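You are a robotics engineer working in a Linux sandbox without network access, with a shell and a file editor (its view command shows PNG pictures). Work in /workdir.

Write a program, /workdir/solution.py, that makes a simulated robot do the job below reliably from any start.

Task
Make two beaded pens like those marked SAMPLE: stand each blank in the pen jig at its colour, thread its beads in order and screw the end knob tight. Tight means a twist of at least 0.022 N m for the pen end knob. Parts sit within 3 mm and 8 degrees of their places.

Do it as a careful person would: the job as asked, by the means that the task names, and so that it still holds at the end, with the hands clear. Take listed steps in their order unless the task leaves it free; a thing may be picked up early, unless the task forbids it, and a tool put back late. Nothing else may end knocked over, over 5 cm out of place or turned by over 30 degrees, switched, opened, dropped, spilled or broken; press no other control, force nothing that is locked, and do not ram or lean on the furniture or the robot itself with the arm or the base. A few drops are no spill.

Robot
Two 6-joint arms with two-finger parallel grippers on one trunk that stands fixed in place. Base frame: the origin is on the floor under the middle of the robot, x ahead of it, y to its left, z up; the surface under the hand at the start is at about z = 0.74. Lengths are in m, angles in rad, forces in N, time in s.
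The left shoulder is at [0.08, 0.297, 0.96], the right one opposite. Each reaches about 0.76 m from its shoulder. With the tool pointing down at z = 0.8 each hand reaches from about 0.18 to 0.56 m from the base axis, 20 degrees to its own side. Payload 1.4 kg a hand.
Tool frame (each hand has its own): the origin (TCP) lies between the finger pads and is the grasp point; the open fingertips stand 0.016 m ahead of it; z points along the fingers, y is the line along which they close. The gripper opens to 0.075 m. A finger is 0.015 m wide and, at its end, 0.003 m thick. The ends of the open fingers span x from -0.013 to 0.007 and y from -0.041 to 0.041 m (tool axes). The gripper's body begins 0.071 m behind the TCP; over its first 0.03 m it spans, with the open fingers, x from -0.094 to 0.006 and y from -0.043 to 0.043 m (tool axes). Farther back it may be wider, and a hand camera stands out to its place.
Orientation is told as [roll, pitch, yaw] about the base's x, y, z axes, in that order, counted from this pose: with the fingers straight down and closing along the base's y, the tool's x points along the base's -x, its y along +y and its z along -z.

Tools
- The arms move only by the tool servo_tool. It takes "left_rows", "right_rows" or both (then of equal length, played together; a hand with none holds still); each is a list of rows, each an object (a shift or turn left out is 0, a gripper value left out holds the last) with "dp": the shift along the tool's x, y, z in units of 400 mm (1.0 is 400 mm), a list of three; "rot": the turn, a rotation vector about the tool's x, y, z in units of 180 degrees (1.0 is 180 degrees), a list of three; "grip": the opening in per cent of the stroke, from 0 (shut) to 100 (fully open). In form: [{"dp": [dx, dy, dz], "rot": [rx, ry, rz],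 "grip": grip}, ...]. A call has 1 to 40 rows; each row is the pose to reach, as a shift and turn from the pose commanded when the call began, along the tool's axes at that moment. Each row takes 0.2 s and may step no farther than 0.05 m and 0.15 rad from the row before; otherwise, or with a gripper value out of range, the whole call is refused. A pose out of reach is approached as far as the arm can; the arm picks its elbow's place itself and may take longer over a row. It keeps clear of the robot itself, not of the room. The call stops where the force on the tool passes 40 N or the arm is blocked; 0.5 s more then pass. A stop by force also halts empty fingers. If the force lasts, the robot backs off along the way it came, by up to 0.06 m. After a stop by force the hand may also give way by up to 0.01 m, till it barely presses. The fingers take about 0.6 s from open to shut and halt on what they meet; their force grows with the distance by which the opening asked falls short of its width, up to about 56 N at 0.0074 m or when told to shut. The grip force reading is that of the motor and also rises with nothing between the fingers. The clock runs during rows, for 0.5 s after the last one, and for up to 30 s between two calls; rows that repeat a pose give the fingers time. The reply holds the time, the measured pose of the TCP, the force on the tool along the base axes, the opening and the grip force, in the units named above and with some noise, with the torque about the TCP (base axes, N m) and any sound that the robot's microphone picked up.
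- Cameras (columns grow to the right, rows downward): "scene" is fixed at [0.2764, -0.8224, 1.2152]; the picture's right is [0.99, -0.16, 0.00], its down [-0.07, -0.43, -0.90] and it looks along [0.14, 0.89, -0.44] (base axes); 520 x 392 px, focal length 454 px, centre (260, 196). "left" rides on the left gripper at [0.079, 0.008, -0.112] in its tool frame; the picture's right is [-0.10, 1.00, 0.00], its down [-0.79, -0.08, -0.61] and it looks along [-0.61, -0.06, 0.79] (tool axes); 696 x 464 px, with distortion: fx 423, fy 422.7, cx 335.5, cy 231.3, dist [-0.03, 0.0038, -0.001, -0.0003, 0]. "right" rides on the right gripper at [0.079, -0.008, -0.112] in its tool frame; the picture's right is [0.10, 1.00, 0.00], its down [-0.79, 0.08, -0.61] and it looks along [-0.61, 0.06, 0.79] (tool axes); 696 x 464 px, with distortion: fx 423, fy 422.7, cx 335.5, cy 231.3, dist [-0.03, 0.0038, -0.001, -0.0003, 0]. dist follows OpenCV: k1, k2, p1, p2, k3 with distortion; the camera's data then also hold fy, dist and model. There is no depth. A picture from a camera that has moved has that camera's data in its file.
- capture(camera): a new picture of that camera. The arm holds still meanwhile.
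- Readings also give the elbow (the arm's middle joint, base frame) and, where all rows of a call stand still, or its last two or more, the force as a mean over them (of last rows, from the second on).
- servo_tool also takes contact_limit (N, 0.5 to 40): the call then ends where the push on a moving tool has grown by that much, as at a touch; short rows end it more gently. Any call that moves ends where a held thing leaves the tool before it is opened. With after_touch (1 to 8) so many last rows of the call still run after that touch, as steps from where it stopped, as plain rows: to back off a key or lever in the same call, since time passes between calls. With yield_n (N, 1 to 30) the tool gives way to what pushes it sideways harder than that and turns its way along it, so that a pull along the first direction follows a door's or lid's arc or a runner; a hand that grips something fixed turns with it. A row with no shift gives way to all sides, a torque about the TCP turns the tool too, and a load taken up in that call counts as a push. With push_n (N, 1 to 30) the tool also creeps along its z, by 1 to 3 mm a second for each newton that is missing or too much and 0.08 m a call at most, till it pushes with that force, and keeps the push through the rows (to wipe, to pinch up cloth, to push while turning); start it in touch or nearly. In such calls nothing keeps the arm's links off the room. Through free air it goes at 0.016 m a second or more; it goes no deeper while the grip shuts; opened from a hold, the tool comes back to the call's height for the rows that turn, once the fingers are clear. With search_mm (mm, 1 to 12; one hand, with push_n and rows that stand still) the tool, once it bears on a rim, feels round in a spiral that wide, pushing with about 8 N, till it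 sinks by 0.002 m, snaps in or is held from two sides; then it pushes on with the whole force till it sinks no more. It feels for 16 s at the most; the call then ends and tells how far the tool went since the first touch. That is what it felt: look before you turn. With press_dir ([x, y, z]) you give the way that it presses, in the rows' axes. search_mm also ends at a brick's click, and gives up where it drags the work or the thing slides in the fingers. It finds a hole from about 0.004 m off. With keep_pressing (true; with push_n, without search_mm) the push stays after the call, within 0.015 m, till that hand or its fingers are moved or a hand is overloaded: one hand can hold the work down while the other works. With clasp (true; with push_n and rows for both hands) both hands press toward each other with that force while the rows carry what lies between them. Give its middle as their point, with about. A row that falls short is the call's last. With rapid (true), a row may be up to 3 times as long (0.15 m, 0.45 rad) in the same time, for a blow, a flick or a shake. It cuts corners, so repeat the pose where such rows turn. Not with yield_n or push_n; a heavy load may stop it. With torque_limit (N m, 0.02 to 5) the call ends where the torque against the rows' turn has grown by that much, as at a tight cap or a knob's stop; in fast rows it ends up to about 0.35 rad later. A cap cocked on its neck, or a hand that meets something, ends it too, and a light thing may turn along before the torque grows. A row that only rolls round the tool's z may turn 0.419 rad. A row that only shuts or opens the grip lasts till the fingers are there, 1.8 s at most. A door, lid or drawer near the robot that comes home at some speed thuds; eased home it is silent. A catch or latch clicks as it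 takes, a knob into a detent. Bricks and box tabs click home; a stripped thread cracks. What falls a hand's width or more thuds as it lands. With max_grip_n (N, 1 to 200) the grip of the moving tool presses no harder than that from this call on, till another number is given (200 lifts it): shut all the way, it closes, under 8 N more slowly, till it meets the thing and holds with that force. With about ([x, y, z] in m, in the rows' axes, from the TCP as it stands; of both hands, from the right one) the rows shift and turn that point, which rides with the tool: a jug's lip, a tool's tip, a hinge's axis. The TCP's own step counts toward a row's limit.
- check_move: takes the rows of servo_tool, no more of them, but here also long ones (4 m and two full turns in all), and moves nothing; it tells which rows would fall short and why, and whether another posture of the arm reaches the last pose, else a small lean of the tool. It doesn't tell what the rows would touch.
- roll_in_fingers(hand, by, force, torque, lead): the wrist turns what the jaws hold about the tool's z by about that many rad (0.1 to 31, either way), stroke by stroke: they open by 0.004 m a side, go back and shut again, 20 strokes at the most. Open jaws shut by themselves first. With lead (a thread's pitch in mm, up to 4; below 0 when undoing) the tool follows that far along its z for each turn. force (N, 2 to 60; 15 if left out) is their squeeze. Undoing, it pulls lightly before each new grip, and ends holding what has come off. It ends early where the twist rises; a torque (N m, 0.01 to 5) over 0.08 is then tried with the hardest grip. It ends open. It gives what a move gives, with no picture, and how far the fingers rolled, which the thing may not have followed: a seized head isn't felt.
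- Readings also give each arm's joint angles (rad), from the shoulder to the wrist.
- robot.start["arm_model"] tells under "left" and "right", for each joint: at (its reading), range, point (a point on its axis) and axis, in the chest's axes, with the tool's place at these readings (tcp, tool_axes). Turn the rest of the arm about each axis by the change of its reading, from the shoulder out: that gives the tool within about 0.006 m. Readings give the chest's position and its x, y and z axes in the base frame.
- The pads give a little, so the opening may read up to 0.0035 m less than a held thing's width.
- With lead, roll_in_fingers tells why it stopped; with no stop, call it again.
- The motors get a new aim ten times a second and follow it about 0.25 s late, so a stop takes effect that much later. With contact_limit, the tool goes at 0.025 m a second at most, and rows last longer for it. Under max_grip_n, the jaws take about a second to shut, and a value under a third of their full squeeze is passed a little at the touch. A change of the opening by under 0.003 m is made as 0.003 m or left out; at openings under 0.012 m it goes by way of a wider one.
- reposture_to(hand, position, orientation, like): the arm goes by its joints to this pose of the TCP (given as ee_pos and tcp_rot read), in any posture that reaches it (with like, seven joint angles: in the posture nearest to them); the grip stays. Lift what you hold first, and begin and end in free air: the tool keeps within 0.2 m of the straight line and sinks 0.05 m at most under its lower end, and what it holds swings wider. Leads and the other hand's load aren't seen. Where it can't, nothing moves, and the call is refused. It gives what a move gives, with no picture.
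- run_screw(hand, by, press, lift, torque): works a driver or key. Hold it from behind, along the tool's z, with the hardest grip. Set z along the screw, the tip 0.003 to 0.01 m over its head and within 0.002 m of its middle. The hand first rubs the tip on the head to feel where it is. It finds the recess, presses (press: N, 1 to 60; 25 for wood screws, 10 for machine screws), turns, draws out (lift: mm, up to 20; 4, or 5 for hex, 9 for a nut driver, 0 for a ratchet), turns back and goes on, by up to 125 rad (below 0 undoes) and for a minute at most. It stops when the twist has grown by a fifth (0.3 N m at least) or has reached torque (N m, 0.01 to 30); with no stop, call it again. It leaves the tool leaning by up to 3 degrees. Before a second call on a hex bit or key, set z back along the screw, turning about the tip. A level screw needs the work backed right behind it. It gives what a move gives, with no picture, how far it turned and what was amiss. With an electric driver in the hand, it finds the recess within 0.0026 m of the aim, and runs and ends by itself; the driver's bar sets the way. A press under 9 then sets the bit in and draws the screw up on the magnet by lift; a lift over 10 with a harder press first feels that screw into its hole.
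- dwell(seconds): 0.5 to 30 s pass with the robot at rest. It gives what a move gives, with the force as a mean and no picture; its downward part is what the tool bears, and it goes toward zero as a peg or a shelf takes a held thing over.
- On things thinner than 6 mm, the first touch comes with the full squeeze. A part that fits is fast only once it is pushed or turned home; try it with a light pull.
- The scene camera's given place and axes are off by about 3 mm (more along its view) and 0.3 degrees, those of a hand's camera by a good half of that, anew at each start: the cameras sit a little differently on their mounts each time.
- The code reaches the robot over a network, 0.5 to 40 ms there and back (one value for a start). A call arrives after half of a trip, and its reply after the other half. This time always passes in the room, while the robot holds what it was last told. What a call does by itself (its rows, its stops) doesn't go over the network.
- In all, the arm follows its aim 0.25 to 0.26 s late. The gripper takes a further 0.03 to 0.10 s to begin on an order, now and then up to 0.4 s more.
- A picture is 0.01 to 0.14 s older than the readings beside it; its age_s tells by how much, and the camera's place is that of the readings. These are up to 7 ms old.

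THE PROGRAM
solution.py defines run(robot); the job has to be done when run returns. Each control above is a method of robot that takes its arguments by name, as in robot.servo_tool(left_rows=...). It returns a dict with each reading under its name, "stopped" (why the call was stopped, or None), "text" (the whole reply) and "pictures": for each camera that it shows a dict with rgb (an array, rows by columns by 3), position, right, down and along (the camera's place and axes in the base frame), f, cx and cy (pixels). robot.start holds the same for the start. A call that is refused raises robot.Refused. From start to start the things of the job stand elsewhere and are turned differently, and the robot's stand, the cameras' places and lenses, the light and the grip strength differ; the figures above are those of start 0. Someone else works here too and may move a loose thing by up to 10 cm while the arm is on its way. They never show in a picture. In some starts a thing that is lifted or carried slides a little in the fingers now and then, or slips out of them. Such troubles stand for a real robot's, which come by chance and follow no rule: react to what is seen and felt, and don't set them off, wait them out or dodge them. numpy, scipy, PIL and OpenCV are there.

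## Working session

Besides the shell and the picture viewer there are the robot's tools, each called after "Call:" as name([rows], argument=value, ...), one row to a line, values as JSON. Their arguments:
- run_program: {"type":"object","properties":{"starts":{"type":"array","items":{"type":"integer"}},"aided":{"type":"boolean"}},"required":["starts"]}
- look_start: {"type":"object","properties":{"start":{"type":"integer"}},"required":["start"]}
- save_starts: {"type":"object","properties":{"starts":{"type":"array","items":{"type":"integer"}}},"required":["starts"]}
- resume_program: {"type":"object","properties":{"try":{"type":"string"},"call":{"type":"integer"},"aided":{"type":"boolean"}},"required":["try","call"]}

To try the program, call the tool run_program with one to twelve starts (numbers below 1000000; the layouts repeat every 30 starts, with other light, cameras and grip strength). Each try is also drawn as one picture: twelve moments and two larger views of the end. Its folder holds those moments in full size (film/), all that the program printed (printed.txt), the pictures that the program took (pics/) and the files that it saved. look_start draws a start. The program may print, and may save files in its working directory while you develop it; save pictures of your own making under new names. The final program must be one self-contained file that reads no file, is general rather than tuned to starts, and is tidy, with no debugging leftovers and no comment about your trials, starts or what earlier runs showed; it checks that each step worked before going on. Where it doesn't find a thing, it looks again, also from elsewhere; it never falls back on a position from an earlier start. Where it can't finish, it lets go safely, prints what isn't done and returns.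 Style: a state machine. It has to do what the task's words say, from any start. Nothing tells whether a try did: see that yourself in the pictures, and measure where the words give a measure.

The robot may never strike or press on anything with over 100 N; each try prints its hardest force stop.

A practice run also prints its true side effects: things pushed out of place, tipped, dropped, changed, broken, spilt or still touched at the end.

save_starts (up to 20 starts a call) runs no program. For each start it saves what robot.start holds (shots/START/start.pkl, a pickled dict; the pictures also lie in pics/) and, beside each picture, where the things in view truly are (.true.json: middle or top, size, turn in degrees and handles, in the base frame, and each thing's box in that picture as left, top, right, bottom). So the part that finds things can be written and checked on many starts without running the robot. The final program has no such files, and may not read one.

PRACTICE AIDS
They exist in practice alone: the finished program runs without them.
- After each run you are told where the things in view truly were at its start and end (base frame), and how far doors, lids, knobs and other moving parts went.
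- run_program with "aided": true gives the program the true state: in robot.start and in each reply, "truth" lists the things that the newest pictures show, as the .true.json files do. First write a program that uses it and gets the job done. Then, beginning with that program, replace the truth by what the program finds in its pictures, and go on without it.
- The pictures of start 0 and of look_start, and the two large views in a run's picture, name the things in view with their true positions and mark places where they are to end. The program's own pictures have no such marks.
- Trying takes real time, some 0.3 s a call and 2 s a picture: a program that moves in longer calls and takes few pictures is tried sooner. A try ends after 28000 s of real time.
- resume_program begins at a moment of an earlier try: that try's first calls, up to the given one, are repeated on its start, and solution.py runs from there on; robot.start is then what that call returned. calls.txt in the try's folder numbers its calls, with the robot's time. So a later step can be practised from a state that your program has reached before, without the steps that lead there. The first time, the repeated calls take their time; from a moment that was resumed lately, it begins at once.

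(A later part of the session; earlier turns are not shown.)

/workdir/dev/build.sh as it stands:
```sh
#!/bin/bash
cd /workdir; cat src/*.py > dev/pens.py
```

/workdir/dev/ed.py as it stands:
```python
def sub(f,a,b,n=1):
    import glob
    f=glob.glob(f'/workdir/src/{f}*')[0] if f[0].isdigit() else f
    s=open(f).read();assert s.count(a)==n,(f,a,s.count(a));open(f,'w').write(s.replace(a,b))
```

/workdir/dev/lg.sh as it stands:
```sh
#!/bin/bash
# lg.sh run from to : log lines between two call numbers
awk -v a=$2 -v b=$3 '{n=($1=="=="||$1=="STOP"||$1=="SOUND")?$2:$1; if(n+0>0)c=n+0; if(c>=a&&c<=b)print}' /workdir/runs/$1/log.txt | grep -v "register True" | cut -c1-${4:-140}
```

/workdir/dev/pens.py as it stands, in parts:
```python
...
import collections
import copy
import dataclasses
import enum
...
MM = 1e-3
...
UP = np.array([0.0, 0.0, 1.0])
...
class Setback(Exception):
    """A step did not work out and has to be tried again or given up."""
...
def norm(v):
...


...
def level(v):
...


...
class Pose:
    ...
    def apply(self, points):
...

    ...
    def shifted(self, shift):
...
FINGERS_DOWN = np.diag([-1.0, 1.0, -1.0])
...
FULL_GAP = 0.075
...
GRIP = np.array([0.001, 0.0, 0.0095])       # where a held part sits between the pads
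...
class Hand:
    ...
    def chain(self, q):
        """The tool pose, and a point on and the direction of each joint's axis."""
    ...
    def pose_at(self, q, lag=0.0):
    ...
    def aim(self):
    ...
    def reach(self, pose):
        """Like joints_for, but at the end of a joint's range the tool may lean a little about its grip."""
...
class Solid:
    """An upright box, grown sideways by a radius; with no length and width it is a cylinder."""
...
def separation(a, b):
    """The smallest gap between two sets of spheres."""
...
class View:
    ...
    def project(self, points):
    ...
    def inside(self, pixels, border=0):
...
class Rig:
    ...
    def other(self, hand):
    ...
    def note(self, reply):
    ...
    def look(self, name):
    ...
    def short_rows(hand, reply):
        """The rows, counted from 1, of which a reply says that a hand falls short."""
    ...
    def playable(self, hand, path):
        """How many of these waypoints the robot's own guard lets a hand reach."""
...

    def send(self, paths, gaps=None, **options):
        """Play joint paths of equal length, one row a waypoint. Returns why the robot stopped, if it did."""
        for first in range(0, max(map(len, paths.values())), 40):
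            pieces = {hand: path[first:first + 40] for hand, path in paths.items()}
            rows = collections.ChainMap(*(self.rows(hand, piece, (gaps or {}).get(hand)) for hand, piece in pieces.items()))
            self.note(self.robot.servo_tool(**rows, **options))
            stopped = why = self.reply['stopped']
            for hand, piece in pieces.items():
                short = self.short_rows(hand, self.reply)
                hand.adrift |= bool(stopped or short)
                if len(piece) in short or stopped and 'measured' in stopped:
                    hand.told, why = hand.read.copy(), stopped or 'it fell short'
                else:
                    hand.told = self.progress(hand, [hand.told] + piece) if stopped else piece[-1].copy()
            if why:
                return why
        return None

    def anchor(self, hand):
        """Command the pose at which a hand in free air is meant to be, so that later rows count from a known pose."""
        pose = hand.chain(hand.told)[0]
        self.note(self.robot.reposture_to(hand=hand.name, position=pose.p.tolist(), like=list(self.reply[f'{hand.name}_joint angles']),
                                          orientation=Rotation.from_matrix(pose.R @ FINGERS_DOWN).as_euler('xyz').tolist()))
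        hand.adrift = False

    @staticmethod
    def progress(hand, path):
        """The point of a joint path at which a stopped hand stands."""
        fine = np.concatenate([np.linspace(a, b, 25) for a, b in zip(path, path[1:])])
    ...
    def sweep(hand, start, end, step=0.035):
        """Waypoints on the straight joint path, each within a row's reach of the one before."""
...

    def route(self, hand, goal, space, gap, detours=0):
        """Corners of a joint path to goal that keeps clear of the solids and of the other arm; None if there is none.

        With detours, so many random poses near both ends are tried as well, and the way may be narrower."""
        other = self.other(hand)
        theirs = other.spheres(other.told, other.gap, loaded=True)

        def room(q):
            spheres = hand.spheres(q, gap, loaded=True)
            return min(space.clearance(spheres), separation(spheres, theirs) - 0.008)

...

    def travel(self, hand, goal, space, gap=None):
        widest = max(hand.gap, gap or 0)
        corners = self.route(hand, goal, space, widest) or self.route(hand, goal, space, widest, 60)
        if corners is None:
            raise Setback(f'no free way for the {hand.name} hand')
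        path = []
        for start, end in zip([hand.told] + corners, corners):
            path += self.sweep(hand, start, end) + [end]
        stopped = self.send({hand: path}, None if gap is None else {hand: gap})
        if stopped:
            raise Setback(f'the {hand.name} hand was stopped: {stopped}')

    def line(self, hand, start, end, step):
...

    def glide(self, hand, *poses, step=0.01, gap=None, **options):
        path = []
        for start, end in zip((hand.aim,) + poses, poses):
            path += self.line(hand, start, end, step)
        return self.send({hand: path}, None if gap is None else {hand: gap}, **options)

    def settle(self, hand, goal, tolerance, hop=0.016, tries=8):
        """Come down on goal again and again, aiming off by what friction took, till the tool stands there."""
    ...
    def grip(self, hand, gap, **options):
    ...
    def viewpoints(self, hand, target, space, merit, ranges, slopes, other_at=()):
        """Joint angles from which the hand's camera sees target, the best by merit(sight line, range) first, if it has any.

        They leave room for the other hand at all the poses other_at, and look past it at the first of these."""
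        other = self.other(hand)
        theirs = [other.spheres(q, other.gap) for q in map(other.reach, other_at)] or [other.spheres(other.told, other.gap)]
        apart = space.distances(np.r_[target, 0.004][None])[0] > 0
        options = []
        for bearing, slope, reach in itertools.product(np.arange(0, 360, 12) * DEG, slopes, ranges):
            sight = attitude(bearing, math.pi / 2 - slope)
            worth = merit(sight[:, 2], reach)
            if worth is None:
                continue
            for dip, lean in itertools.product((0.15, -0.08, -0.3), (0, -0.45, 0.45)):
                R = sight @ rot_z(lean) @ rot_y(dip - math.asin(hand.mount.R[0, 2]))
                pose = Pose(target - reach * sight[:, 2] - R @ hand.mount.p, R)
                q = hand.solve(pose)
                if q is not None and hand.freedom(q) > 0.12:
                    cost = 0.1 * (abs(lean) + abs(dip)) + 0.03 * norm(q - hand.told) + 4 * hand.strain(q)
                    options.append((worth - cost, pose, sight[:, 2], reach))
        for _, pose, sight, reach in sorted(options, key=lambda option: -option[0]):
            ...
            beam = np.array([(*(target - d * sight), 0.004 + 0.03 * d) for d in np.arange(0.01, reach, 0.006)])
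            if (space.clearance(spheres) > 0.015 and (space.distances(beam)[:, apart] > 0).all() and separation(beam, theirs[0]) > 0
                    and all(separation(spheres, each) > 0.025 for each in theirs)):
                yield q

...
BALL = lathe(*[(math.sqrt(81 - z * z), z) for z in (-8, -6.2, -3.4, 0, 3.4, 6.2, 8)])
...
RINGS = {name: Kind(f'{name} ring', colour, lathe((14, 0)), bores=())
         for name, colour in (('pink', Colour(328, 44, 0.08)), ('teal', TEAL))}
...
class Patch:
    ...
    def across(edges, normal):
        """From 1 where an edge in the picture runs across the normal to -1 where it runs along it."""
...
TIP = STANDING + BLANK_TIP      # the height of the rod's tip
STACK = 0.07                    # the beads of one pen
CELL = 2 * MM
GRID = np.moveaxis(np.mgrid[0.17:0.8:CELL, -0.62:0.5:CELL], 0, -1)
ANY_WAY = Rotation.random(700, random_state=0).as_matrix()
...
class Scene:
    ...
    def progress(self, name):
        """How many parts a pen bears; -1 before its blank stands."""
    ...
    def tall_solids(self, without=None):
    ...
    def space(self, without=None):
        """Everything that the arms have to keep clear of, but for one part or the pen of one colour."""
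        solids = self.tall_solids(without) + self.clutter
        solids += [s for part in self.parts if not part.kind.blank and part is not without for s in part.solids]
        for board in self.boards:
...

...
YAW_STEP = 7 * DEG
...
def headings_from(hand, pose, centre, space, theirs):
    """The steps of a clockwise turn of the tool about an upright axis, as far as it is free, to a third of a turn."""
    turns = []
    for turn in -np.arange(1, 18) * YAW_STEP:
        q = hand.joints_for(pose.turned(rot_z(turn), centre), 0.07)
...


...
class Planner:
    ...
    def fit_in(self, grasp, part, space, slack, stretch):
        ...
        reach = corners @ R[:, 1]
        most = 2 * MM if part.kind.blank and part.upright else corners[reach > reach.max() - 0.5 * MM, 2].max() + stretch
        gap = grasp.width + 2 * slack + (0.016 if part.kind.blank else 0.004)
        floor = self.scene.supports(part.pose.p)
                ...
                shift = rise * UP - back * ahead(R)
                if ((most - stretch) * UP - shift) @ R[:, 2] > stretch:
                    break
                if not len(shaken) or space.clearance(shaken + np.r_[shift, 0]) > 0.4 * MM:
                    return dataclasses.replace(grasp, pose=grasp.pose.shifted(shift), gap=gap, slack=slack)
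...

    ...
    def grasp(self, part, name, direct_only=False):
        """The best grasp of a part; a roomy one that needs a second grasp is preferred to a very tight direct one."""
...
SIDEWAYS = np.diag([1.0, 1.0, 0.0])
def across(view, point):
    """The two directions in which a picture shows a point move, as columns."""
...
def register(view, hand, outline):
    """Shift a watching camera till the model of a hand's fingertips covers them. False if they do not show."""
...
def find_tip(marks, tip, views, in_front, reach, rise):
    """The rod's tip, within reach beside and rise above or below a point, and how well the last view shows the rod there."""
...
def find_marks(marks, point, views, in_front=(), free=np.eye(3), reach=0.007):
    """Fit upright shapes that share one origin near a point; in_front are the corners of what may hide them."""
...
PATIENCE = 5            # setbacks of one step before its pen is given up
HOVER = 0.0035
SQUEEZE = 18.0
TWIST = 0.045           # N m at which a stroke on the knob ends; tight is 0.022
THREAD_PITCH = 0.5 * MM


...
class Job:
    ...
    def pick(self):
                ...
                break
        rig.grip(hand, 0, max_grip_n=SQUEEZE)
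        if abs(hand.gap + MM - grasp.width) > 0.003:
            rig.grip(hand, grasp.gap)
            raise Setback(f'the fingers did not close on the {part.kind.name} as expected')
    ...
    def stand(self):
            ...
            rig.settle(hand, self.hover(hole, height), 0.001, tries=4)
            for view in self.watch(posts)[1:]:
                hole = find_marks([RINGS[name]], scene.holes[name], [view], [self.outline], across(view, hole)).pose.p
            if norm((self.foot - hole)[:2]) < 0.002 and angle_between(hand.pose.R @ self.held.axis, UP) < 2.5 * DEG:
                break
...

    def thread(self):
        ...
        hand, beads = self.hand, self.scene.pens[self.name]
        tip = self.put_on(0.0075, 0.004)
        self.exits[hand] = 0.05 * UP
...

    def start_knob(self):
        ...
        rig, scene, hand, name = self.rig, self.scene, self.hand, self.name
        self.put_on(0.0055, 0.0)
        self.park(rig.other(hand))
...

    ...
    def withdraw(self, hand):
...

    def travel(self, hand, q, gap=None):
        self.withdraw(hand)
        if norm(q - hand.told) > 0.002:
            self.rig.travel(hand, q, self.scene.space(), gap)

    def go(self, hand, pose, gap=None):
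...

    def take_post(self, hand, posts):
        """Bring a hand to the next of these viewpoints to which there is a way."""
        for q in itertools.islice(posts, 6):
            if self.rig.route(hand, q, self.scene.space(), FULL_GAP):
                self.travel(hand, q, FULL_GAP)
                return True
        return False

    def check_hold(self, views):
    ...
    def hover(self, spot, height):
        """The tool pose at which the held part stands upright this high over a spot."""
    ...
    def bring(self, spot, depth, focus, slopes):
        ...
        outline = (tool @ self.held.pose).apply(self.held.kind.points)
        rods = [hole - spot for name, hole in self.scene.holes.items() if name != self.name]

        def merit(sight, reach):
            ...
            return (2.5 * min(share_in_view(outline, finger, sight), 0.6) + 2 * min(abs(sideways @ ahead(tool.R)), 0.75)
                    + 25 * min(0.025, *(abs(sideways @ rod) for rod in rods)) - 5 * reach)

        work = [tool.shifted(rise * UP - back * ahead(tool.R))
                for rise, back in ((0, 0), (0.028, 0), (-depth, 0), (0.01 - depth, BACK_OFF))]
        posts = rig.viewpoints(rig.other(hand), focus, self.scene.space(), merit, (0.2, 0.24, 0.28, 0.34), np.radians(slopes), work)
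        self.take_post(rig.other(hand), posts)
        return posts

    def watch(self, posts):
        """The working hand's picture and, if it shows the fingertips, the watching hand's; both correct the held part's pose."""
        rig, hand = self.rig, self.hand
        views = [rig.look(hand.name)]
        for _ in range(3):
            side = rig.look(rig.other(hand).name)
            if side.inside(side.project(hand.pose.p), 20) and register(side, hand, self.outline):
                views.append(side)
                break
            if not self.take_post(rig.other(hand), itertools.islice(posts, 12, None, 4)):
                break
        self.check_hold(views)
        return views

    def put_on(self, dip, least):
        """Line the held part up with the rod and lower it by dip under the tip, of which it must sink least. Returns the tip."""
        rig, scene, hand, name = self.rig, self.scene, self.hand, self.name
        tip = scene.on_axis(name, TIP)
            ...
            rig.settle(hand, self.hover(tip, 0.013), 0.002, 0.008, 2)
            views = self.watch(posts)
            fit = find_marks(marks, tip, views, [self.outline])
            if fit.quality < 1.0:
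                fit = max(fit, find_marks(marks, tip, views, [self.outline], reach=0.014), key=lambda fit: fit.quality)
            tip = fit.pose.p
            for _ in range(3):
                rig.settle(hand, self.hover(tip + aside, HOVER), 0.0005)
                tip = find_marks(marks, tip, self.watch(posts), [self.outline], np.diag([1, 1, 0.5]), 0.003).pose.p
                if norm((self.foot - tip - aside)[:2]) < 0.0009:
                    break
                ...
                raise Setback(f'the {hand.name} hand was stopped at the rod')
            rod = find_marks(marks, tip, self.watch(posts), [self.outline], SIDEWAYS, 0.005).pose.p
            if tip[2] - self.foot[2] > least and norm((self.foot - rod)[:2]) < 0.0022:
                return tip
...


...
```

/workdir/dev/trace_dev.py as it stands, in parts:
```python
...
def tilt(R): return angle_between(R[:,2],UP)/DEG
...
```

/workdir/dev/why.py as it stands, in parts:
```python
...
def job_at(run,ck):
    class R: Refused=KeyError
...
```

```bash
cd /workdir; cp -r src src_bak_038; cat > tmp/e1.py <<'EOF'
import sys;sys.path.insert(0,'dev')
from ed import sub
# A
sub('30','''            stopped = why = self.reply['stopped']
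            for hand, piece in pieces.items():
                short = self.short_rows(hand, self.reply)
                hand.adrift |= bool(stopped or short)
                if len(piece) in short or stopped and 'measured' in stopped:
                    hand.told, why = hand.read.copy(), stopped or 'it fell short'
                else:
                    hand.told = self.progress(hand, [hand.told] + piece) if stopped else piece[-1].copy()
            if why:
                return why
        return None
''','''            short = [hand for hand in pieces if self.short_rows(hand, self.reply)]
            why = self.reply['stopped'] or short and 'it fell short'
            for hand, piece in pieces.items():
                hand.adrift |= bool(why)
                if hand in short or why and 'measured' in why:
                    hand.told = hand.read.copy()
                else:
                    hand.told = self.progress(hand, [hand.told] + piece) if why else piece[-1].copy()
            if why:
                return why
        return None
''')
# B
sub('30','''    def send(self, paths''','''    def allows(self, hand, path):
        path = path[::-math.ceil(len(path) / 40)][::-1]
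        return self.playable(hand, path) == len(path)

    def send(self, paths''')
sub('30','''    def route(self, hand, goal, space, gap, detours=0):
        """Corners of a joint path to goal that keeps clear of the solids and of the other arm; None if there is none.
''','''    def route(self, hand, goal, space, gap, berth, detours):
        """Corners of a joint path to goal that keeps clear of the solids and a berth from the other arm; None if there is none.
''')
sub('30','separation(spheres, theirs) - 0.008)','separation(spheres, theirs) - berth)')
sub('30','''    def travel(self, hand, goal, space, gap=None):
        widest = max(hand.gap, gap or 0)
        corners = self.route(hand, goal, space, widest) or self.route(hand, goal, space, widest, 60)
        if corners is None:
            raise Setback(f'no free way for the {hand.name} hand')
        path = []
        for start, end in zip([hand.told] + corners, corners):
            path += self.sweep(hand, start, end) + [end]
        stopped = self.send({hand: path}, None if gap is None else {hand: gap})
        if stopped:
            raise Setback(f'the {hand.name} hand was stopped: {stopped}')
''','''    def travel(self, hand, goal, space, gap=None, detours=60):
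        """Take a hand to goal on a free way that the robot's guard allows. False if there is none."""
        for count, berth in itertools.product(sorted({0, detours}), (0.008, 0.04)):
            corners = self.route(hand, goal, space, max(hand.gap, gap or 0), berth, count) or []
            path = [q for start, end in zip([hand.told] + corners, corners) for q in self.sweep(hand, start, end) + [end]]
            if path and self.allows(hand, path):
                stopped = self.send({hand: path}, {hand: gap})
                if stopped:
                    raise Setback(f'the {hand.name} hand was stopped: {stopped}')
                return True
        return False
''')
sub('30','''return self.send({hand: path}, None if gap is None else {hand: gap}, **options)''','''return self.send({hand: path}, **options)''')
sub('30','''def glide(self, hand, *poses, step=0.01, gap=None, **options):''','''def glide(self, hand, *poses, step=0.01, **options):''')
# C
sub('30','''and separation(beam, theirs[0]) > 0
''','''and separation(beam[4:], theirs[0]) > 0
''')
# F
sub('60','''        solids = self.tall_solids(without) + self.clutter
''','''        solids = self.tall_solids(without) + self.clutter + [TRUNK]
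''')
sub('60','''CELL = 2 * MM
''','''TRUNK = Solid(0, 0, 0, 0.858, 0, 0.336, 0.74)       # the robot's own base, with the margin that its guard keeps
CELL = 2 * MM
''')
sub('80','''    def travel(self, hand, q, gap=None):
        self.withdraw(hand)
        if norm(q - hand.told) > 0.002:
            self.rig.travel(hand, q, self.scene.space(), gap)
''','''    def travel(self, hand, q, gap=None):
        self.withdraw(hand)
        if norm(q - hand.told) > 0.002 and not self.rig.travel(hand, q, self.scene.space(), gap):
            raise Setback(f'no free way for the {hand.name} hand')
''')
EOF
python tmp/e1.py; grep -n "adrift\|anchor" src/*; grep -n "glide(" src/* | grep gap; grep -n "short" runs/035*/log.txt | cut -c1-330 | head -20
```

```text
src/20_arm.py:58:        self.adrift = False     # a stop has left the commanded angles in doubt
src/30_rig.py:162:                hand.adrift |= bool(why)
src/30_rig.py:171:    def anchor(self, hand):
src/30_rig.py:176:        hand.adrift = False
src/40_calib.py:85:        anchors = []
src/40_calib.py:92:            anchors.append(np.c_[-np.cross(joints, tool.p - points).T, np.eye(3)])
src/40_calib.py:100:            moves[n, 3:, 9 * k:9 * k + 9] += anchors[k]
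src/80_job.py:356:        if hand.adrift:
src/80_job.py:357:            self.rig.anchor(hand)
runs/035_start30/log.txt:58:   TEXT 116 left hand out of reach, approached as far as the arm can: row 3 (row 3: the arm would meet the other arm; short by 0.004 m and 0.0 rad)
runs/035_start30/log.txt:70:   TEXT 131 left hand out of reach, approached as far as the arm can: row 3 (row 3: the arm would meet the other arm; short by 0.004 m and 0.0 rad)
runs/035_start30/log.txt:86:   TEXT 152 left hand out of reach, approached as far as the arm can: row 5 (row 5: the arm would meet the other arm; short by 0.007 m and 0.0 rad)
runs/035_start30/log.txt:102:   TEXT 173 left hand out of reach, approached as far as the arm can: row 6 (row 6: the arm would meet the other arm; short by 0.004 m and 0.0 rad)
runs/035_start30/log.txt:108:   TEXT 182 left hand out of reach, approached as far as the arm can: row 14 (row 14: joint 4 at its end (1 is at the shoulder); short by 0.014 m and 0.07 rad)
runs/035_start48/log.txt:135:   TEXT 274 right hand out of reach, approached as far as the arm can: row 7 (row 7: the arm would meet the robot's body; short by 0.03 m and 0.017 rad)
runs/035_start48/log.txt:136:   TEXT 275 right hand out of reach, approached as far as the arm can: row 3 (row 3: the arm would meet the robot's body; short by 0.007 m and 0.0 rad)
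runs/035_start48/log.txt:137:   TEXT 276 right hand out of reach, approached as far as the arm can: row 1 (row 1: the arm would meet the robot's body; short by 0.023 m and 0.017 rad)
runs/035_start48/log.txt:139:   TEXT 277 right hand out of reach, approached as far as the arm can: row 3 (row 3: the arm would meet the robot's body; short by 0.004 m and 0.0 rad)
runs/035_start48/log.txt:266:   TEXT 408 right hand out of reach, approached as far as the arm can: row 16 (row 16: the arm would meet the robot's body; short by 0.021 m and 0.0 rad)
runs/035_start48/log.txt:316:   TEXT 476 right hand out of reach, approached as far as the arm can: row 12 (row 12: the arm would meet the robot's body; short by 0.025 m and 0.035 rad)
```

```bash
cd /workdir; cat > tmp/e2.py <<'EOF'
import sys;sys.path.insert(0,'dev')
from ed import sub
sub('30','''        """Command the pose at which a hand in free air is meant to be, so that later rows count from a known pose."""
        pose = hand.chain(hand.told)[0]
        self.note(self.robot.reposture_to(hand=hand.name, position=pose.p.tolist(), like=list(self.reply[f'{hand.name}_joint angles']),
                                          orientation=Rotation.from_matrix(pose.R @ FINGERS_DOWN).as_euler('xyz').tolist()))
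        hand.adrift = False
''','''        """Command the pose at which a hand in free air is meant to be, so that later rows count from a known pose."""
        if hand.adrift:
            pose = hand.chain(hand.told)[0]
            angles = Rotation.from_matrix(pose.R @ FINGERS_DOWN).as_euler('xyz')
            with contextlib.suppress(self.robot.Refused):
                self.note(self.robot.reposture_to(hand=hand.name, position=pose.p.tolist(), orientation=angles.tolist(),
                                                  like=list(self.reply[f'{hand.name}_joint angles'])))
                hand.adrift = False
''')
sub('00','import copy\n','import contextlib\nimport copy\n')
sub('80','''        self.withdraw(hand)
        if norm(q - hand.told) > 0.002 and''','''        self.withdraw(hand)
        self.rig.anchor(hand)
        if norm(q - hand.told) > 0.002 and''')
sub('80','''        if hand.adrift:
            self.rig.anchor(hand)
''','''        self.rig.anchor(hand)
''')
sub('80','''            self.withdraw(hand)
            while len(views) < count:
                posts = rig.viewpoints(hand, point, self.scene.space(), merit, ranges, np.radians(slopes))
                if not self.take_post(hand, posts):
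                    break
''','''            self.withdraw(hand)
            while len(views) < count:
                posts = rig.viewpoints(hand, point, self.scene.space(), merit, ranges, np.radians(slopes))
                if not any(self.visit(hand, posts)):
                    break
''')
sub('80','''    def take_post(self, hand, posts):
        """Bring a hand to the next of these viewpoints to which there is a way."""
        for q in itertools.islice(posts, 6):
            if self.rig.route(hand, q, self.scene.space(), FULL_GAP):
                self.travel(hand, q, FULL_GAP)
                return True
        return False
''','''    def visit(self, hand, posts):
        """Take a hand to one after the other of these viewpoints, skipping those near an earlier one; yields whether it got there."""
        self.rig.anchor(hand)
        tried = []
        for q in itertools.islice(posts, 300):
            eye = (hand.pose_at(q) @ hand.mount).p
            if len(tried) < 12 and all(norm(eye - old) > (0.07 if reached else 0.02) for old, reached in tried):
                tried.append((eye, self.rig.travel(hand, q, self.scene.space(), FULL_GAP, detours=0)))
                yield tried[-1][1]
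''')
sub('80','''        rods = [hole - spot for name, hole in self.scene.holes.items() if name != self.name]
''','''        others = [hole for name, hole in self.scene.holes.items() if name != self.name] + list(self.scene.samples.values())
''')
sub('80','''                    + 25 * min(0.025, *(abs(sideways @ rod) for rod in rods)) - 5 * reach)
''','''                    + 25 * min(0.025, *(abs(sideways @ (pen - spot)) for pen in others)) - 5 * reach)
''')
sub('80','''        posts = rig.viewpoints(rig.other(hand), focus, self.scene.space(), merit, (0.2, 0.24, 0.28, 0.34), np.radians(slopes), work)
        self.take_post(rig.other(hand), posts)
        return posts
''','''        posts = rig.viewpoints(rig.other(hand), focus, self.scene.space(), merit, (0.2, 0.24, 0.28, 0.34), np.radians(slopes), work)
        posts = (reached and rig.allows(hand, list(map(hand.reach, work))) for reached in self.visit(rig.other(hand), posts))
        if not any(posts):
            raise Setback('there is no place to watch from')
        return posts
''')
sub('80','''        """The working hand's picture and, if it shows the fingertips, the watching hand's; both correct the held part's pose."""
        rig, hand = self.rig, self.hand
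        views = [rig.look(hand.name)]
        for _ in range(3):
            side = rig.look(rig.other(hand).name)
            if side.inside(side.project(hand.pose.p), 20) and register(side, hand, self.outline):
                views.append(side)
                break
            if not self.take_post(rig.other(hand), itertools.islice(posts, 12, None, 4)):
                break
        self.check_hold(views)
        return views
''','''        """The working hand's picture and the watching hand's, which has to show the fingertips; both correct the held part's pose."""
        rig, hand = self.rig, self.hand
        while True:
            own, side = rig.look(hand.name), rig.look(rig.other(hand).name)
            if side.inside(side.project(hand.pose.p), 20) and register(side, hand, self.outline):
                self.check_hold([own, side])
                return [own, side]
            if not any(posts):
                raise Setback(f'the {hand.name} hand is not seen from the side')
''')
sub('80','''            for view in self.watch(posts)[1:]:
                hole = find_marks([RINGS[name]], scene.holes[name], [view], [self.outline], across(view, hole)).pose.p
''','''            side = self.watch(posts)[1]
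            hole = find_marks([RINGS[name]], scene.holes[name], [side], [self.outline], across(side, hole)).pose.p
''')
sub('80','''    def put_on(self, dip, least):
        """Line the held part up with the rod and lower it by dip under the tip, of which it must sink least. Returns the tip."""
''','''    def put_on(self, height, dip, least):
        """Line the held part up at a height over the rod and lower it to dip under the tip, of which it must sink least. Returns the tip."""
''')
sub('80','''            views = self.watch(posts)
            fit = find_marks(marks, tip, views, [self.outline])
            if fit.quality < 1.0:
                fit = max(fit, find_marks(marks, tip, views, [self.outline], reach=0.014), key=lambda fit: fit.quality)
            tip = fit.pose.p
            for _ in range(3):
                rig.settle(hand, self.hover(tip + aside, HOVER), 0.0005)
                tip = find_marks(marks, tip, self.watch(posts), [self.outline], np.diag([1, 1, 0.5]), 0.003).pose.p
''','''            for spare in (2, 1, 0):
                seen, quality = find_tip(marks, level(tip) + TIP * UP, self.watch(posts), self.outline, 0.011, 0.006)
                if quality > 0.85 or not (spare and any(posts)):
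                    break
            tip = seen
            for _ in range(3):
                rig.settle(hand, self.hover(tip + aside, height), 0.0005)
                tip = find_tip(marks, tip, self.watch(posts), self.outline, 0.003, 0.002)[0]
''')
sub('80','''            rod = find_marks(marks, tip, self.watch(posts), [self.outline], SIDEWAYS, 0.005).pose.p
''','''            rod = find_tip(marks, tip, self.watch(posts), self.outline, 0.005, 0)[0]
''')
sub('80','tip = self.put_on(0.0075, 0.004)','tip = self.put_on(0.0035, 0.0075, 0.004)')
sub('80','self.put_on(0.0055, 0.0)','self.put_on(0.0055, 0.0055, 0.0)')
sub('80','HOVER = 0.0035\n','')
sub('80','THREAD_PITCH = 0.5 * MM\n','')
sub('70','''as far as it is free, to a third of a turn."""
    turns = []
    for turn in -np.arange(1, 18) * YAW_STEP:''','''as far as it is free, to a sixth of a turn."""
    turns = []
    for turn in -np.arange(1, 9) * YAW_STEP:''')
# I
sub('70','''        most = 2 * MM if part.kind.blank and part.upright else corners[reach > reach.max() - 0.5 * MM, 2].max() + stretch
''','''        touch = 0.0 if part.kind.points is BALL else corners[reach > reach.max() - 0.5 * MM, 2].max()
        most = 2 * MM if part.kind.blank and part.upright else touch + stretch
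''')
sub('70','''                if ((most - stretch) * UP - shift) @ R[:, 2] > stretch:
                    break
''','''                if max((touch * UP - shift) @ R[:, ::2] + [MM, 0]) > stretch:
                    break
''')
sub('80','''        rig.grip(hand, 0, max_grip_n=SQUEEZE)
        if abs(hand.gap + MM - grasp.width) > 0.003:
''','''        surplus = (hand.pose.apply(GRIP) - (part.pose @ hold).apply(GRIP))[2]
        if surplus > 0.0012:
            rig.glide(hand, hand.aim.shifted(-surplus * UP), step=0.002)
        rig.grip(hand, 0, max_grip_n=SQUEEZE)
        if abs(hand.gap + 0.8 * MM - grasp.width) > 0.0018:
''')
EOF
python tmp/e2.py; sh dev/build.sh; cat dev/ov.py; cat dev/why.py; sh dev/lg.sh 035_start37 40 125
```

```text
import sys,glob;sys.path.insert(0,'/workdir/dev')
from trace_dev import *
def rundir(s): return sorted(glob.glob(f'/workdir/runs/{s}*'))[0]
def tile(v,c,shapes,mm=.024,n=300,text=''):
    """crop about c with outlines; shapes: (points,colour)"""
    p=v.project(np.array(c));s=v.scale(np.array(c))*mm
    g=np.stack(np.meshgrid(np.linspace(1,-1,n),np.linspace(1,-1,n)),-1)*s+p
    im=cv2.remap(v.balanced(),g.astype(np.float32),None,cv2.INTER_CUBIC);im=np.uint8(np.clip(255*(np.maximum(im,0)/230)**.75,0,255)).copy()
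    for pts,col in shapes:
        q=(1-(v.project(pts)-p)/s)/2*(n-1)
        if len(pts)==1: cv2.drawMarker(im,tuple(np.int32(np.round(q[0])).tolist()),col,cv2.MARKER_CROSS,7)
        else: cv2.polylines(im,[np.int32(np.round(cv2.convexHull(np.float32(q))*16))],True,col,1,cv2.LINE_AA,4)
    cv2.putText(im,f'{getattr(v,"call","")} {text}',(3,13),0,.42,(255,255,0),1);return im
def fingers(v,name):
    t,g=v.tools[name];return [(t.apply(finger_corners(g,s,0,2)),(0,160,255)) for s in(-1,1)]
def save(ims,cols):
    while len(ims)%cols: ims.append(ims[0]*0)
    cv2.imwrite('/workdir/tmp/a.png',np.vstack([np.hstack(ims[i:i+cols]) for i in range(0,len(ims),cols)])[...,::-1])
def tiles(run,lo,hi,names):
    ims=[]
    for c,st,name,b,r in events(rundir(run)):
        if not lo<=c<=hi or name not in names: continue
        a,k=loads(b);r=loads(r)
        if name=='follow_held':
            part,hand,vs=a
            for v in vs: ims.append(tile(v,r.pose.p,fingers(v,hand.name)+[(r.pose.apply(part.kind.points),(0,255,0))]+[(r.pose.apply([[0,0,e*part.kind.height/2]]),(0,255,0)) for e in(-1,1)],.05 if part.kind.blank else .024,text=f'held q{r.quality:.2f}'))
        if name=='find_marks':
            for v in a[2]: ims.append(tile(v,r.pose.p,[(r.pose.apply(m.points),(0,255,0)) for m in a[0]],text=f'marks q{r.quality:.2f}'))
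        if name=='follow_loose' and r:
            v=a[1][-1];ims.append(tile(v,r.p,fingers(v,v.name)+[(r.apply(a[0].kind.points),(0,255,0))],text='loose'))
        if name=='locate':
            for v in a[3]: ims.append(tile(v,a[2],[(r.pose.apply(r.kind.points),(0,255,0))]+[(r.pose.apply([[0,0,e*r.kind.height/2]]),(255,0,255)) for e in r.kind.bores] if r else [],text=f'{a[1].name} '+(f'q{r.quality:.2f}' if r else '-')))
    return ims
if __name__=='__main__':
    ims=[]
    for spec in sys.argv[3:]:
        run,rng=spec.split(':');lo,hi=(rng.split('-')*2)[:2];ims+=tiles(run,int(lo),int(hi),sys.argv[2].split(','))
    save(ims,int(sys.argv[1]))
import sys;sys.path.insert(0,'/workdir/dev')
from ov import *
def job_at(run,ck):
    class R: Refused=KeyError
    return loads(open(glob.glob(rundir(run)+'/ck/'+ck+'*')[0],'rb').read(),R())[0]
def report(rig,scene,hand,q,gap,tag):
    other=rig.other(hand);theirs=other.spheres(other.told,other.gap,True);sp=hand.spheres(q,gap,True);space=scene.space()
    d=space.distances(sp);i,j=np.unravel_index(d.argmin(),d.shape);p=hand.pose_at(q)
    print(tag,hand.name,'tcp',p.p*1e3,'yaw%.0f pitch%.0f'%(heading(ahead(p.R))/DEG,math.atan2(p.R[:,2]@ahead(p.R),-p.R[2,2])/DEG),'q',q/DEG,'clear%.1f'%(space.clearance(sp)*1e3),'sphere',i-len(sp),sp[i]*1e3,'solid',space.solids[j]*1e3,'sep%.1f'%(separation(sp,theirs)*1e3))
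def dry():
    def send(s,paths,gaps=None,**o):
        for h,p in paths.items():
            h.told=p[-1].copy();h.read=h.told.copy()
            if gaps and gaps.get(h): h.gap=gaps[h]
    Rig.send=send;Rig.playable=lambda s,h,p:len(p)
   43 find_loose None
   48 read_sample cream ball gold spacer red book gold spacer pink ball
   52 read_sample purple cube yellow daisy white barrel gold spacer green ball
   grasp None
   grasp right 0/30 g14 z1>27/30
   grasp left -40/25 g14 z1>-35/25
   grasp right 10/30 g14 z1>34/30
   grasp left -19/35 g14 z4>-34/35
   grasp right 10/25 g14 z4>27/25
   grasp right 10/25 g14 z4>27/25
   grasp left -40/25 g14 z4>-35/25
   grasp left -50/40 g14 z1>-34/40
   grasp left -20/45 g14 z1>8/45
== 52 inspect ('teal', 4) t77 real165
   56 locate green ball q1.92 at[564.5 -20.6 746.2] tilt0 e[-0.5 -0.6 -1.8] T0
== 56 pick ('teal', 4) t97 real174
   grasp right 0/30 g14 z1>27/30
   58 follow_loose None
pick: the green ball is hidden
== 58 recover ('teal', 4) t101 real177
== 59 survey ('teal', 4) t103 real178
   103 find_loose None
   grasp None
   grasp right 0/30 g14 z1>27/30
   grasp left -40/25 g14 z1>-35/25
   grasp right 10/30 g14 z1>34/30
   grasp right 10/25 g14 z4>27/25
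   grasp left -18/35 g14 z4>-34/35
   grasp right 10/25 g14 z4>27/25
   grasp left -40/40 g14 z1>-34/40
   grasp left -45/25 g14 z9>-35/25
   grasp right 50/45 g14 z3>83/45
== 103 inspect ('teal', 4) t139 real246
   108 locate green ball q2.20 at[562.5 -19.1 745.7] tilt0 e[-2.5  0.9 -2.3] T0
== 108 pick ('teal', 4) t177 real262
   grasp right 0/30 g14 z3>27/30
   110 follow_loose None
pick: the green ball is hidden
== 110 recover ('teal', 4) t181 real265
== 111 survey ('teal', 4) t183 real266
```

```bash
cd /workdir; rm -f tmp/a.png; cat dev/m.py | head -20; python dev/m.py 035_start37 3 0.7 54-58; sh dev/lg.sh 035_start35 935 965
```

```text
import sys,cv2,numpy as np,glob
# m.py run cols scale calls...   (upright hand pictures of a traced run)
run=glob.glob(f'/workdir/runs/{sys.argv[1]}*')[0];cols,sc=int(sys.argv[2]),float(sys.argv[3]);ims=[]
have=sorted(int(f.split('/')[-1][:-4]) for f in glob.glob(run+'/v/*.jpg'));calls=[]
for a in sys.argv[4:]:
    lo,hi=(a.split('-')*2)[:2];calls+=[c for c in have if int(lo)<=c<=int(hi)]
for c in calls:
    im=cv2.resize(cv2.imread(f'{run}/v/{c}.jpg')[::-1,::-1],None,fx=sc,fy=sc,interpolation=cv2.INTER_CUBIC if sc>1 else cv2.INTER_AREA)
    cv2.putText(im,str(c),(4,16),0,.55,(0,255,255),1);ims.append(im)
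while len(ims)%cols: ims.append(ims[0]*0)
cv2.imwrite('/workdir/tmp/a.png',np.vstack([np.hstack(ims[i:i+cols]) for i in range(0,len(ims),cols)]))
   938 locate cream ball None
   938 locate white barrel None
   938 locate end knob None
   942 locate cream ball None
   942 locate white barrel None
   942 locate end knob None
== 942 inspect ('teal', 5) t1492 real1903
   946 locate cream ball None
   946 locate white barrel None
   946 locate end knob q0.80 at[ 642.2 -342.1  745.2] tilt89 e[ 146.2 -286.1 -167.8] T1
   950 locate cream ball None
   950 locate white barrel None
   950 locate end knob q0.59 at[ 642.7 -339.7  745.5] tilt0 e[ 146.7 -283.7 -167.5] T1
== 950 pick ('teal', 5) t1506 real1915
   grasp right 50/45 g5 z1>RELAY
   952 follow_loose d[ 3.  -3.3 -3. ] e[ 149.7 -286.9 -170.5] T1
   953 settle n1 miss[0.6 2.2 3.3]
   954 follow_loose d[ 3.6 -1.6 -6.6] e[ 150.3 -285.2 -174.1] T1
   958 settle n4 miss[1.6 1.  7.2]
   959 follow_loose None
pick: the end knob is hidden
== 959 recover ('teal', 5) t1522 real1930
```

View /workdir/tmp/a.png

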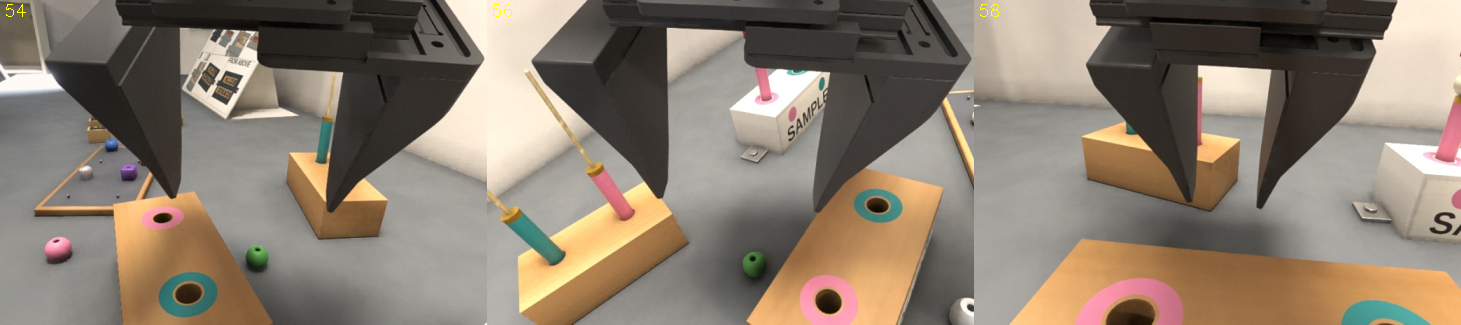

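```bash
cd /workdir; sh dev/lg.sh 035_start35 880 936; sh dev/lg.sh 035_start35 205 232;  sh dev/lg.sh 035_start35 405 422
```

```text
   STOP 886 stopped in row 8 (right hand): the torque grew by the amount asked; the commanded pose is now the measured one
   TEXT 886 stopped in row 8 (right hand): the torque grew by the amount asked; the commanded pose is now the measured one
   STOP 890 stopped in row 3 (right hand): the torque grew by the amount asked; the commanded pose is now the measured one
   TEXT 890 stopped in row 3 (right hand): the torque grew by the amount asked; the commanded pose is now the measured one
== 895 inspect ('teal', 5) t1398 real1822
   900 locate cream ball None
   900 locate white barrel None
   900 locate end knob q1.35 at[481.1 189.4 756.7] tilt0 e[0.1 0.4 0.7] T0
== 900 pick ('teal', 5) t1409 real1831
   grasp left -10/25 g12 z3>RELAY
   902 follow_loose d[ 1.  -0.3 -1.8] e[ 1.   0.1 -1.2] T0
   903 settle n1 miss[-0.6  0.5  8.5]
   904 follow_loose d[ 1.1 -0.3 -2.4] e[ 1.1  0.1 -1.8] T0
   907 settle n3 miss[0.6 0.5 1.7]
   908 follow_loose d[-0.4  0.   1.1] e[ 0.7  0.1 -0.7] T0
   909 grip 13.2 F14.6 z756.5
   911 follow_held n1 q1.24 seen0.53 loc[ 1.4  0.2 10.8] tilt0.5 e[1.9 0.4 0. ] T1
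== 911 set_down ('teal', 5) t1424 real1844
   914 settle n2 miss[ 1.  -0.7  2.3]
== 917 inspect ('teal', 5) t1434 real1853
   921 locate cream ball None
   921 locate white barrel None
   921 locate end knob None
   925 locate cream ball None
   925 locate white barrel None
   925 locate end knob None
== 925 inspect ('teal', 5) t1450 real1867
   929 locate cream ball None
   929 locate white barrel None
   929 locate end knob None
   933 locate cream ball None
   933 locate white barrel None
   933 locate end knob None
== 933 inspect ('teal', 5) t1463 real1879
   208 locate red book q1.42 at[498.6 120.4 747.9] tilt88 e[ 0.6  0.4 -1.1] T90
   212 locate red book q1.40 at[498.5 120.3 747.9] tilt92 e[ 0.5  0.3 -1.1] T90
== 212 pick ('pink', 2) t326 real350
   grasp left -29/3 g14 z4>-81/95
   214 follow_loose d[ 0.5 -0.5 -0.4] e[ 1.  -0.2 -1.5] T90
   215 settle n1 miss[-0.3  4.2  9.6]
   216 follow_loose d[ 0.4 -0.2  1.1] e[0.9 0.1 0. ] T90
   220 settle n4 miss[0.6 0.2 1.4]
   221 follow_loose d[-0.3  0.1  0. ] e[0.6 0.2 0. ] T90
   222 grip 11.5 F20.2 z750.9
   224 follow_held n1 q2.52 seen0.42 loc[ 0.2  0.1 11.2] tilt94.2 e[ 1.  -0.6  1.1] T90
== 224 thread ('pink', 2) t339 real360
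   228 settle n2 miss[0.7 1.8 1.8]
   230 follow_held n2 q2.16 seen0.41 loc[-0.1  0.  11.2] tilt0.0 e[ 3.1  0.9 -0.2] T4
   230 find_marks rod q1.68 seen1.00 d[ 2.4 -0.4 -1.7] at[500.9 -55.4 908.3] foot[-1.8  2.1 16.8]
   406 follow_held n2 q1.89 seen0.46 loc[ 1.1  0.2 11.8] tilt0.3 e[ 3.  -0.4 -0.1] T2
   406 find_marks rod q1.62 seen0.84 d[ 0.3  0.4 -1.1] at[501.1 -55.3 907. ] foot[-0.2  0.7  4. ]
   409 follow_held n2 q0.40 seen0.71 loc[ 1.1 -2.1 12.4] tilt0.2 e[ 1.1 -0.8 -0.9] T2
   409 find_marks rod q1.65 seen0.31 d[-1.   0.3  0. ] at[500.1 -55.  907. ] foot[-2.  -0.3 -6.5]
   414 shows_part pink 2 True
== 414 inspect ('pink', 3) t536 real567
   419 locate gold spacer q1.91 at[ 592. -179.  742.] tilt0 e[-1.  1. -2.] T0
   419 locate yellow daisy q1.05 at[ 591.7 -179.2  741.5] tilt0 e[-57.3 198.8  -3.5] T0
== 419 pick ('pink', 3) t554 real579
   grasp right 10/40 g14 z4>29/40
   421 follow_loose d[ 4.1 -1.3 -2.5] e[ 3.1 -0.3 -4.5] T0
   422 settle n1 miss[-0.2  0.8  1.5]
```

```bash
cd /workdir; rm -f tmp/a.png; python dev/m.py 035_start35 3 0.7 911 919-925; grep -n "^91[2-7] " runs/035_start35/moves.txt | cut -c1-200; sh dev/lg.sh 035_start35 422 432; sh dev/lg.sh 035_start35 232 300 | cut -c1-125; ls runs/035_start35; python - <<'EOF'
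import sys;sys.path.insert(0,'/workdir/dev')
from why import *
j=job_at('035_start35','917_')
for p in j.scene.parts:
    if p.kind is KNOB: print(p.pose.p*1e3,tilt(p.pose.R),p.quality,p.checked)
EOF
```

```text
606:912 l 9 t1427.1 grip [344.3   2.  794.4] lag [-0.5  2.1  5.2] dq [-0.11, -1.14, 0.46, 0.5, -0.15, 0.1] gap13.2 F [3.1, -5.0, -0.3] 
607:913 l 4 t1428.4 grip [344.4   1.4 763.9] lag [-0.4  1.5  7.8] dq [-0.06, -1.58, 0.56, 0.68, -0.16, 0.1] gap13.2 F [-0.2, -0.6, 0.9] 
608:914 l 4 t1429.7 grip [345.8  -0.9 758.5] lag [ 0.3 -0.1  8.7] dq [-0.04, -1.55, 0.28, 0.77, -0.26, 0.18] gap13.2 F [-0.1, -0.2, 1.1] 
609:915 l 5 t1431.3 grip [345.4  -0.2 750.8] lag [-0.   0.5 10. ] dq [-0.07, -1.86, 0.46, 0.94, -0.23, 0.06] gap13.2 F [-0.5, 0.8, 1.1] 
610:916 l 1 t1432.2 grip [345.8  -1.4 751. ] lag [ 0.4 -0.6 10.2] dq [-0.03, -1.77, 0.25, 0.98, -0.34, 0.17] gap28.3 F [-0.7, 1.3, 0.9] 
611:917 l 7 t1434.1 grip [343.3   1.6 793.4] lag [-2.1  2.3  2.6] dq [-0.16, -0.69, 0.32, 0.69, -0.36, 0.05] gap28.3 F [-0.7, -0.4, -1.0] 
   422 settle n1 miss[-0.2  0.8  1.5]
   423 follow_loose d[ 7.6  0.  -5.8] e[ 6.5  1.  -7.8] T0
   427 settle n4 miss[-0.2  0.8  4. ]
   428 follow_loose d[-0.6  0.5  1.3] e[ 5.9  1.5 -6.5] T0
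   429 grip 0.0 F39.1 z744.4
pick: the fingers did not close on the gold spacer as expected
== 430 recover ('pink', 3) t569 real589
   236 settle n6 miss[0.7 0.5 0.3]
   238 follow_held n2 q1.92 seen0.42 loc[-0.1  0.1 11.8] tilt0.2 e[ 3.6  0.  -0.2] T4
   238 find_marks rod q1.65 seen0.94 d[ 0.3 -0.4 -2.6] at[501.2 -55.7 905.7] foot[0.5 0.3 6.4]
   241 follow_held n2 q0.65 seen0.68 loc[ 0.3  2.3 12. ] tilt0.1 e[ 5.3 -0.6 -0.5] T4
   241 find_marks rod q1.48 seen0.28 d[-0.5 -1.8  0. ] at[500.7 -57.5 905.7] foot[ 2.6  2.1 -9.1]
   244 settle n2 miss[0.7 1.7 1.1]
   246 follow_held n2 q2.13 seen0.42 loc[-0.2  0.1 11.5] tilt0.4 e[2.8 0.1 0. ] T3
   246 find_marks rod q1.71 seen1.00 d[-0.6  0.2  2.4] at[500.6 -55.5 908.1] foot[-1.   1.7 12.2]
   249 settle n3 miss[ 0.4 -0.   0.5]
   251 follow_held n2 q1.93 seen0.42 loc[-0.   0.1 11.9] tilt0.3 e[ 3.1  0.3 -0.2] T4
   251 find_marks rod q1.69 seen0.81 d[ 0.  -0.2 -0.1] at[500.7 -55.7 908. ] foot[ 0.5 -0.2  4. ]
   254 follow_held n2 q0.77 seen0.63 loc[ 0.2  2.  12.1] tilt0.3 e[ 5.1 -0.1 -1. ] T4
   254 find_marks rod q1.60 seen0.30 d[-0.4 -2.1  0. ] at[500.3 -57.8 908. ] foot[ 2.9  1.7 -7.9]
   257 settle n2 miss[ 0.4  1.5 -0.4]
   259 follow_held n2 q2.14 seen0.42 loc[-0.3  0.2 11.8] tilt0.4 e[ 3.2 -0.1 -0.2] T3
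   259 find_marks rod q1.67 seen1.00 d[0.3 0.  0.9] at[501.  -55.7 908.9] foot[-1.8  1.6 12.1]
   266 settle n7 miss[-0.   0.7 -1.2]
   268 follow_held n2 q1.98 seen0.42 loc[-0.3  0.  11.9] tilt0.3 e[ 3.  -0.2  0. ] T3
   268 find_marks rod q1.61 seen0.83 d[-0.3 -0.4 -1.7] at[500.7 -56.1 907.2] foot[ 0.3 -0.2  3.9]
   275 settle n7 miss[0.6 0.5 0.3]
   277 follow_held n2 q1.65 seen0.42 loc[-0.4  0.2 11.7] tilt0.1 e[3.6 0.4 0.1] T4
   277 find_marks rod q1.61 seen0.85 d[ 0.3  0.4 -1.3] at[501.  -55.7 906. ] foot[ 0.6 -0.9  5.1]
   280 follow_held n2 q0.48 seen0.68 loc[-0.  -2.  12.5] tilt0.2 e[ 0.5 -1.2 -0.6] T3
   280 find_marks rod q1.31 seen0.26 d[-0.5 -1.   0. ] at[500.5 -56.7 906. ] foot[-2. -1. -9.]
   283 settle n2 miss[-0.6  1.3 -0.3]
   285 follow_held n2 q2.21 seen0.42 loc[-0.4  0.  12. ] tilt0.4 e[ 3.4 -0.8 -0. ] T3
   285 find_marks rod q1.75 seen1.00 d[0.3 0.  2.7] at[501.3 -55.6 908.7] foot[ 1.   2.2 10.2]
   291 settle n6 miss[ 0.2  0.5 -1.1]
   293 follow_held n2 q1.88 seen0.47 loc[ 1.   0.2 12.2] tilt0.3 e[ 3.6 -1.8  0.9] T2
   293 find_marks rod q1.64 seen0.91 d[-0.2 -1.1 -3.5] at[501.1 -56.8 905.2] foot[0.3 2.5 4.5]
calls.txt
ck
events.pkl
film
film.png
log.txt
moves.txt
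pens_used.py
pics
printed.txt
solution.py
v
[722.6 488.1 748.1] 90.10633646771454 0.6892432403596557 False
[512.2 462.5 747.8] 0.0 0.6465010621100995 False
[ 618.2 -206.2  747.9] 0.0 0.5181479614231095 False
[ 645.  -340.5  747.6] 0.0 0.4592779603194756 False
[345.   -0.  747.8] 0.0 0.0 False
```

View /workdir/tmp/a.png

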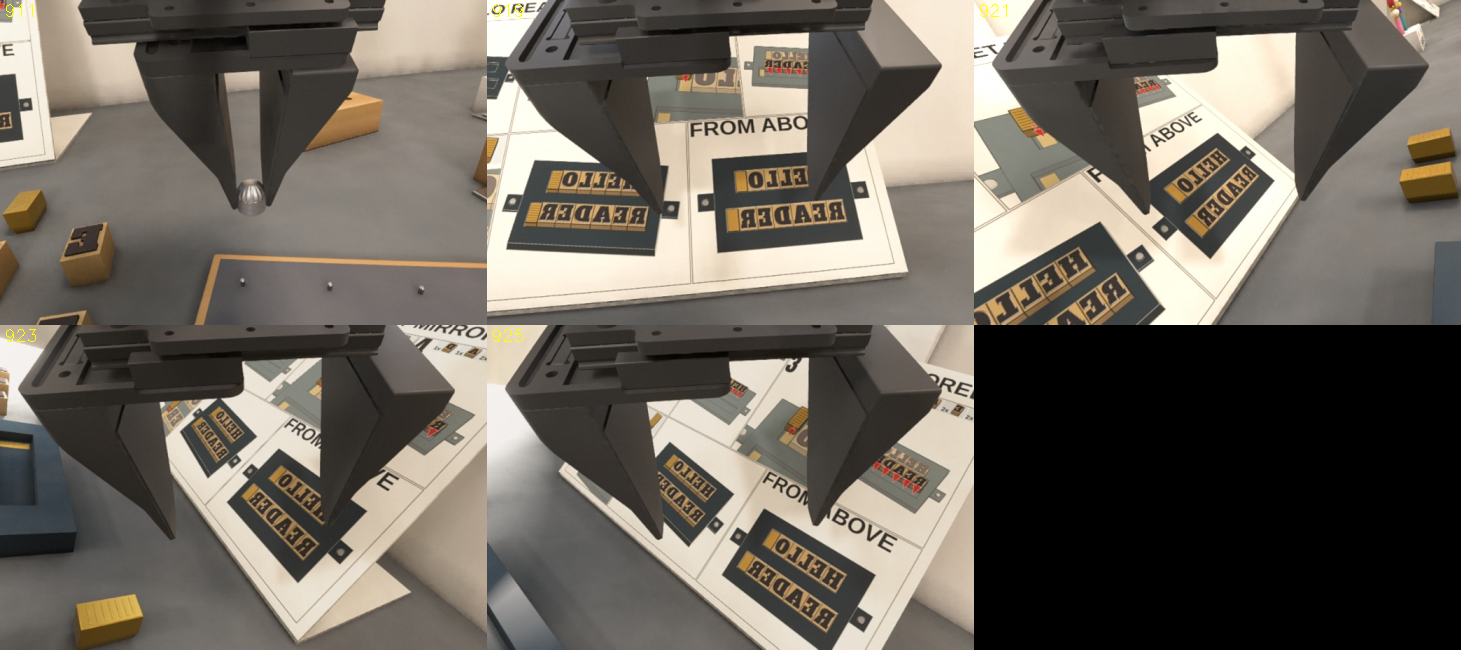

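```bash
cd /workdir; rm -f tmp/a.png; python dev/ov.py 6 follow_held,follow_loose,locate 035_start35:238 035_start35:241 035_start35:254 035_start35:419-428
```

```text
(no output)
```

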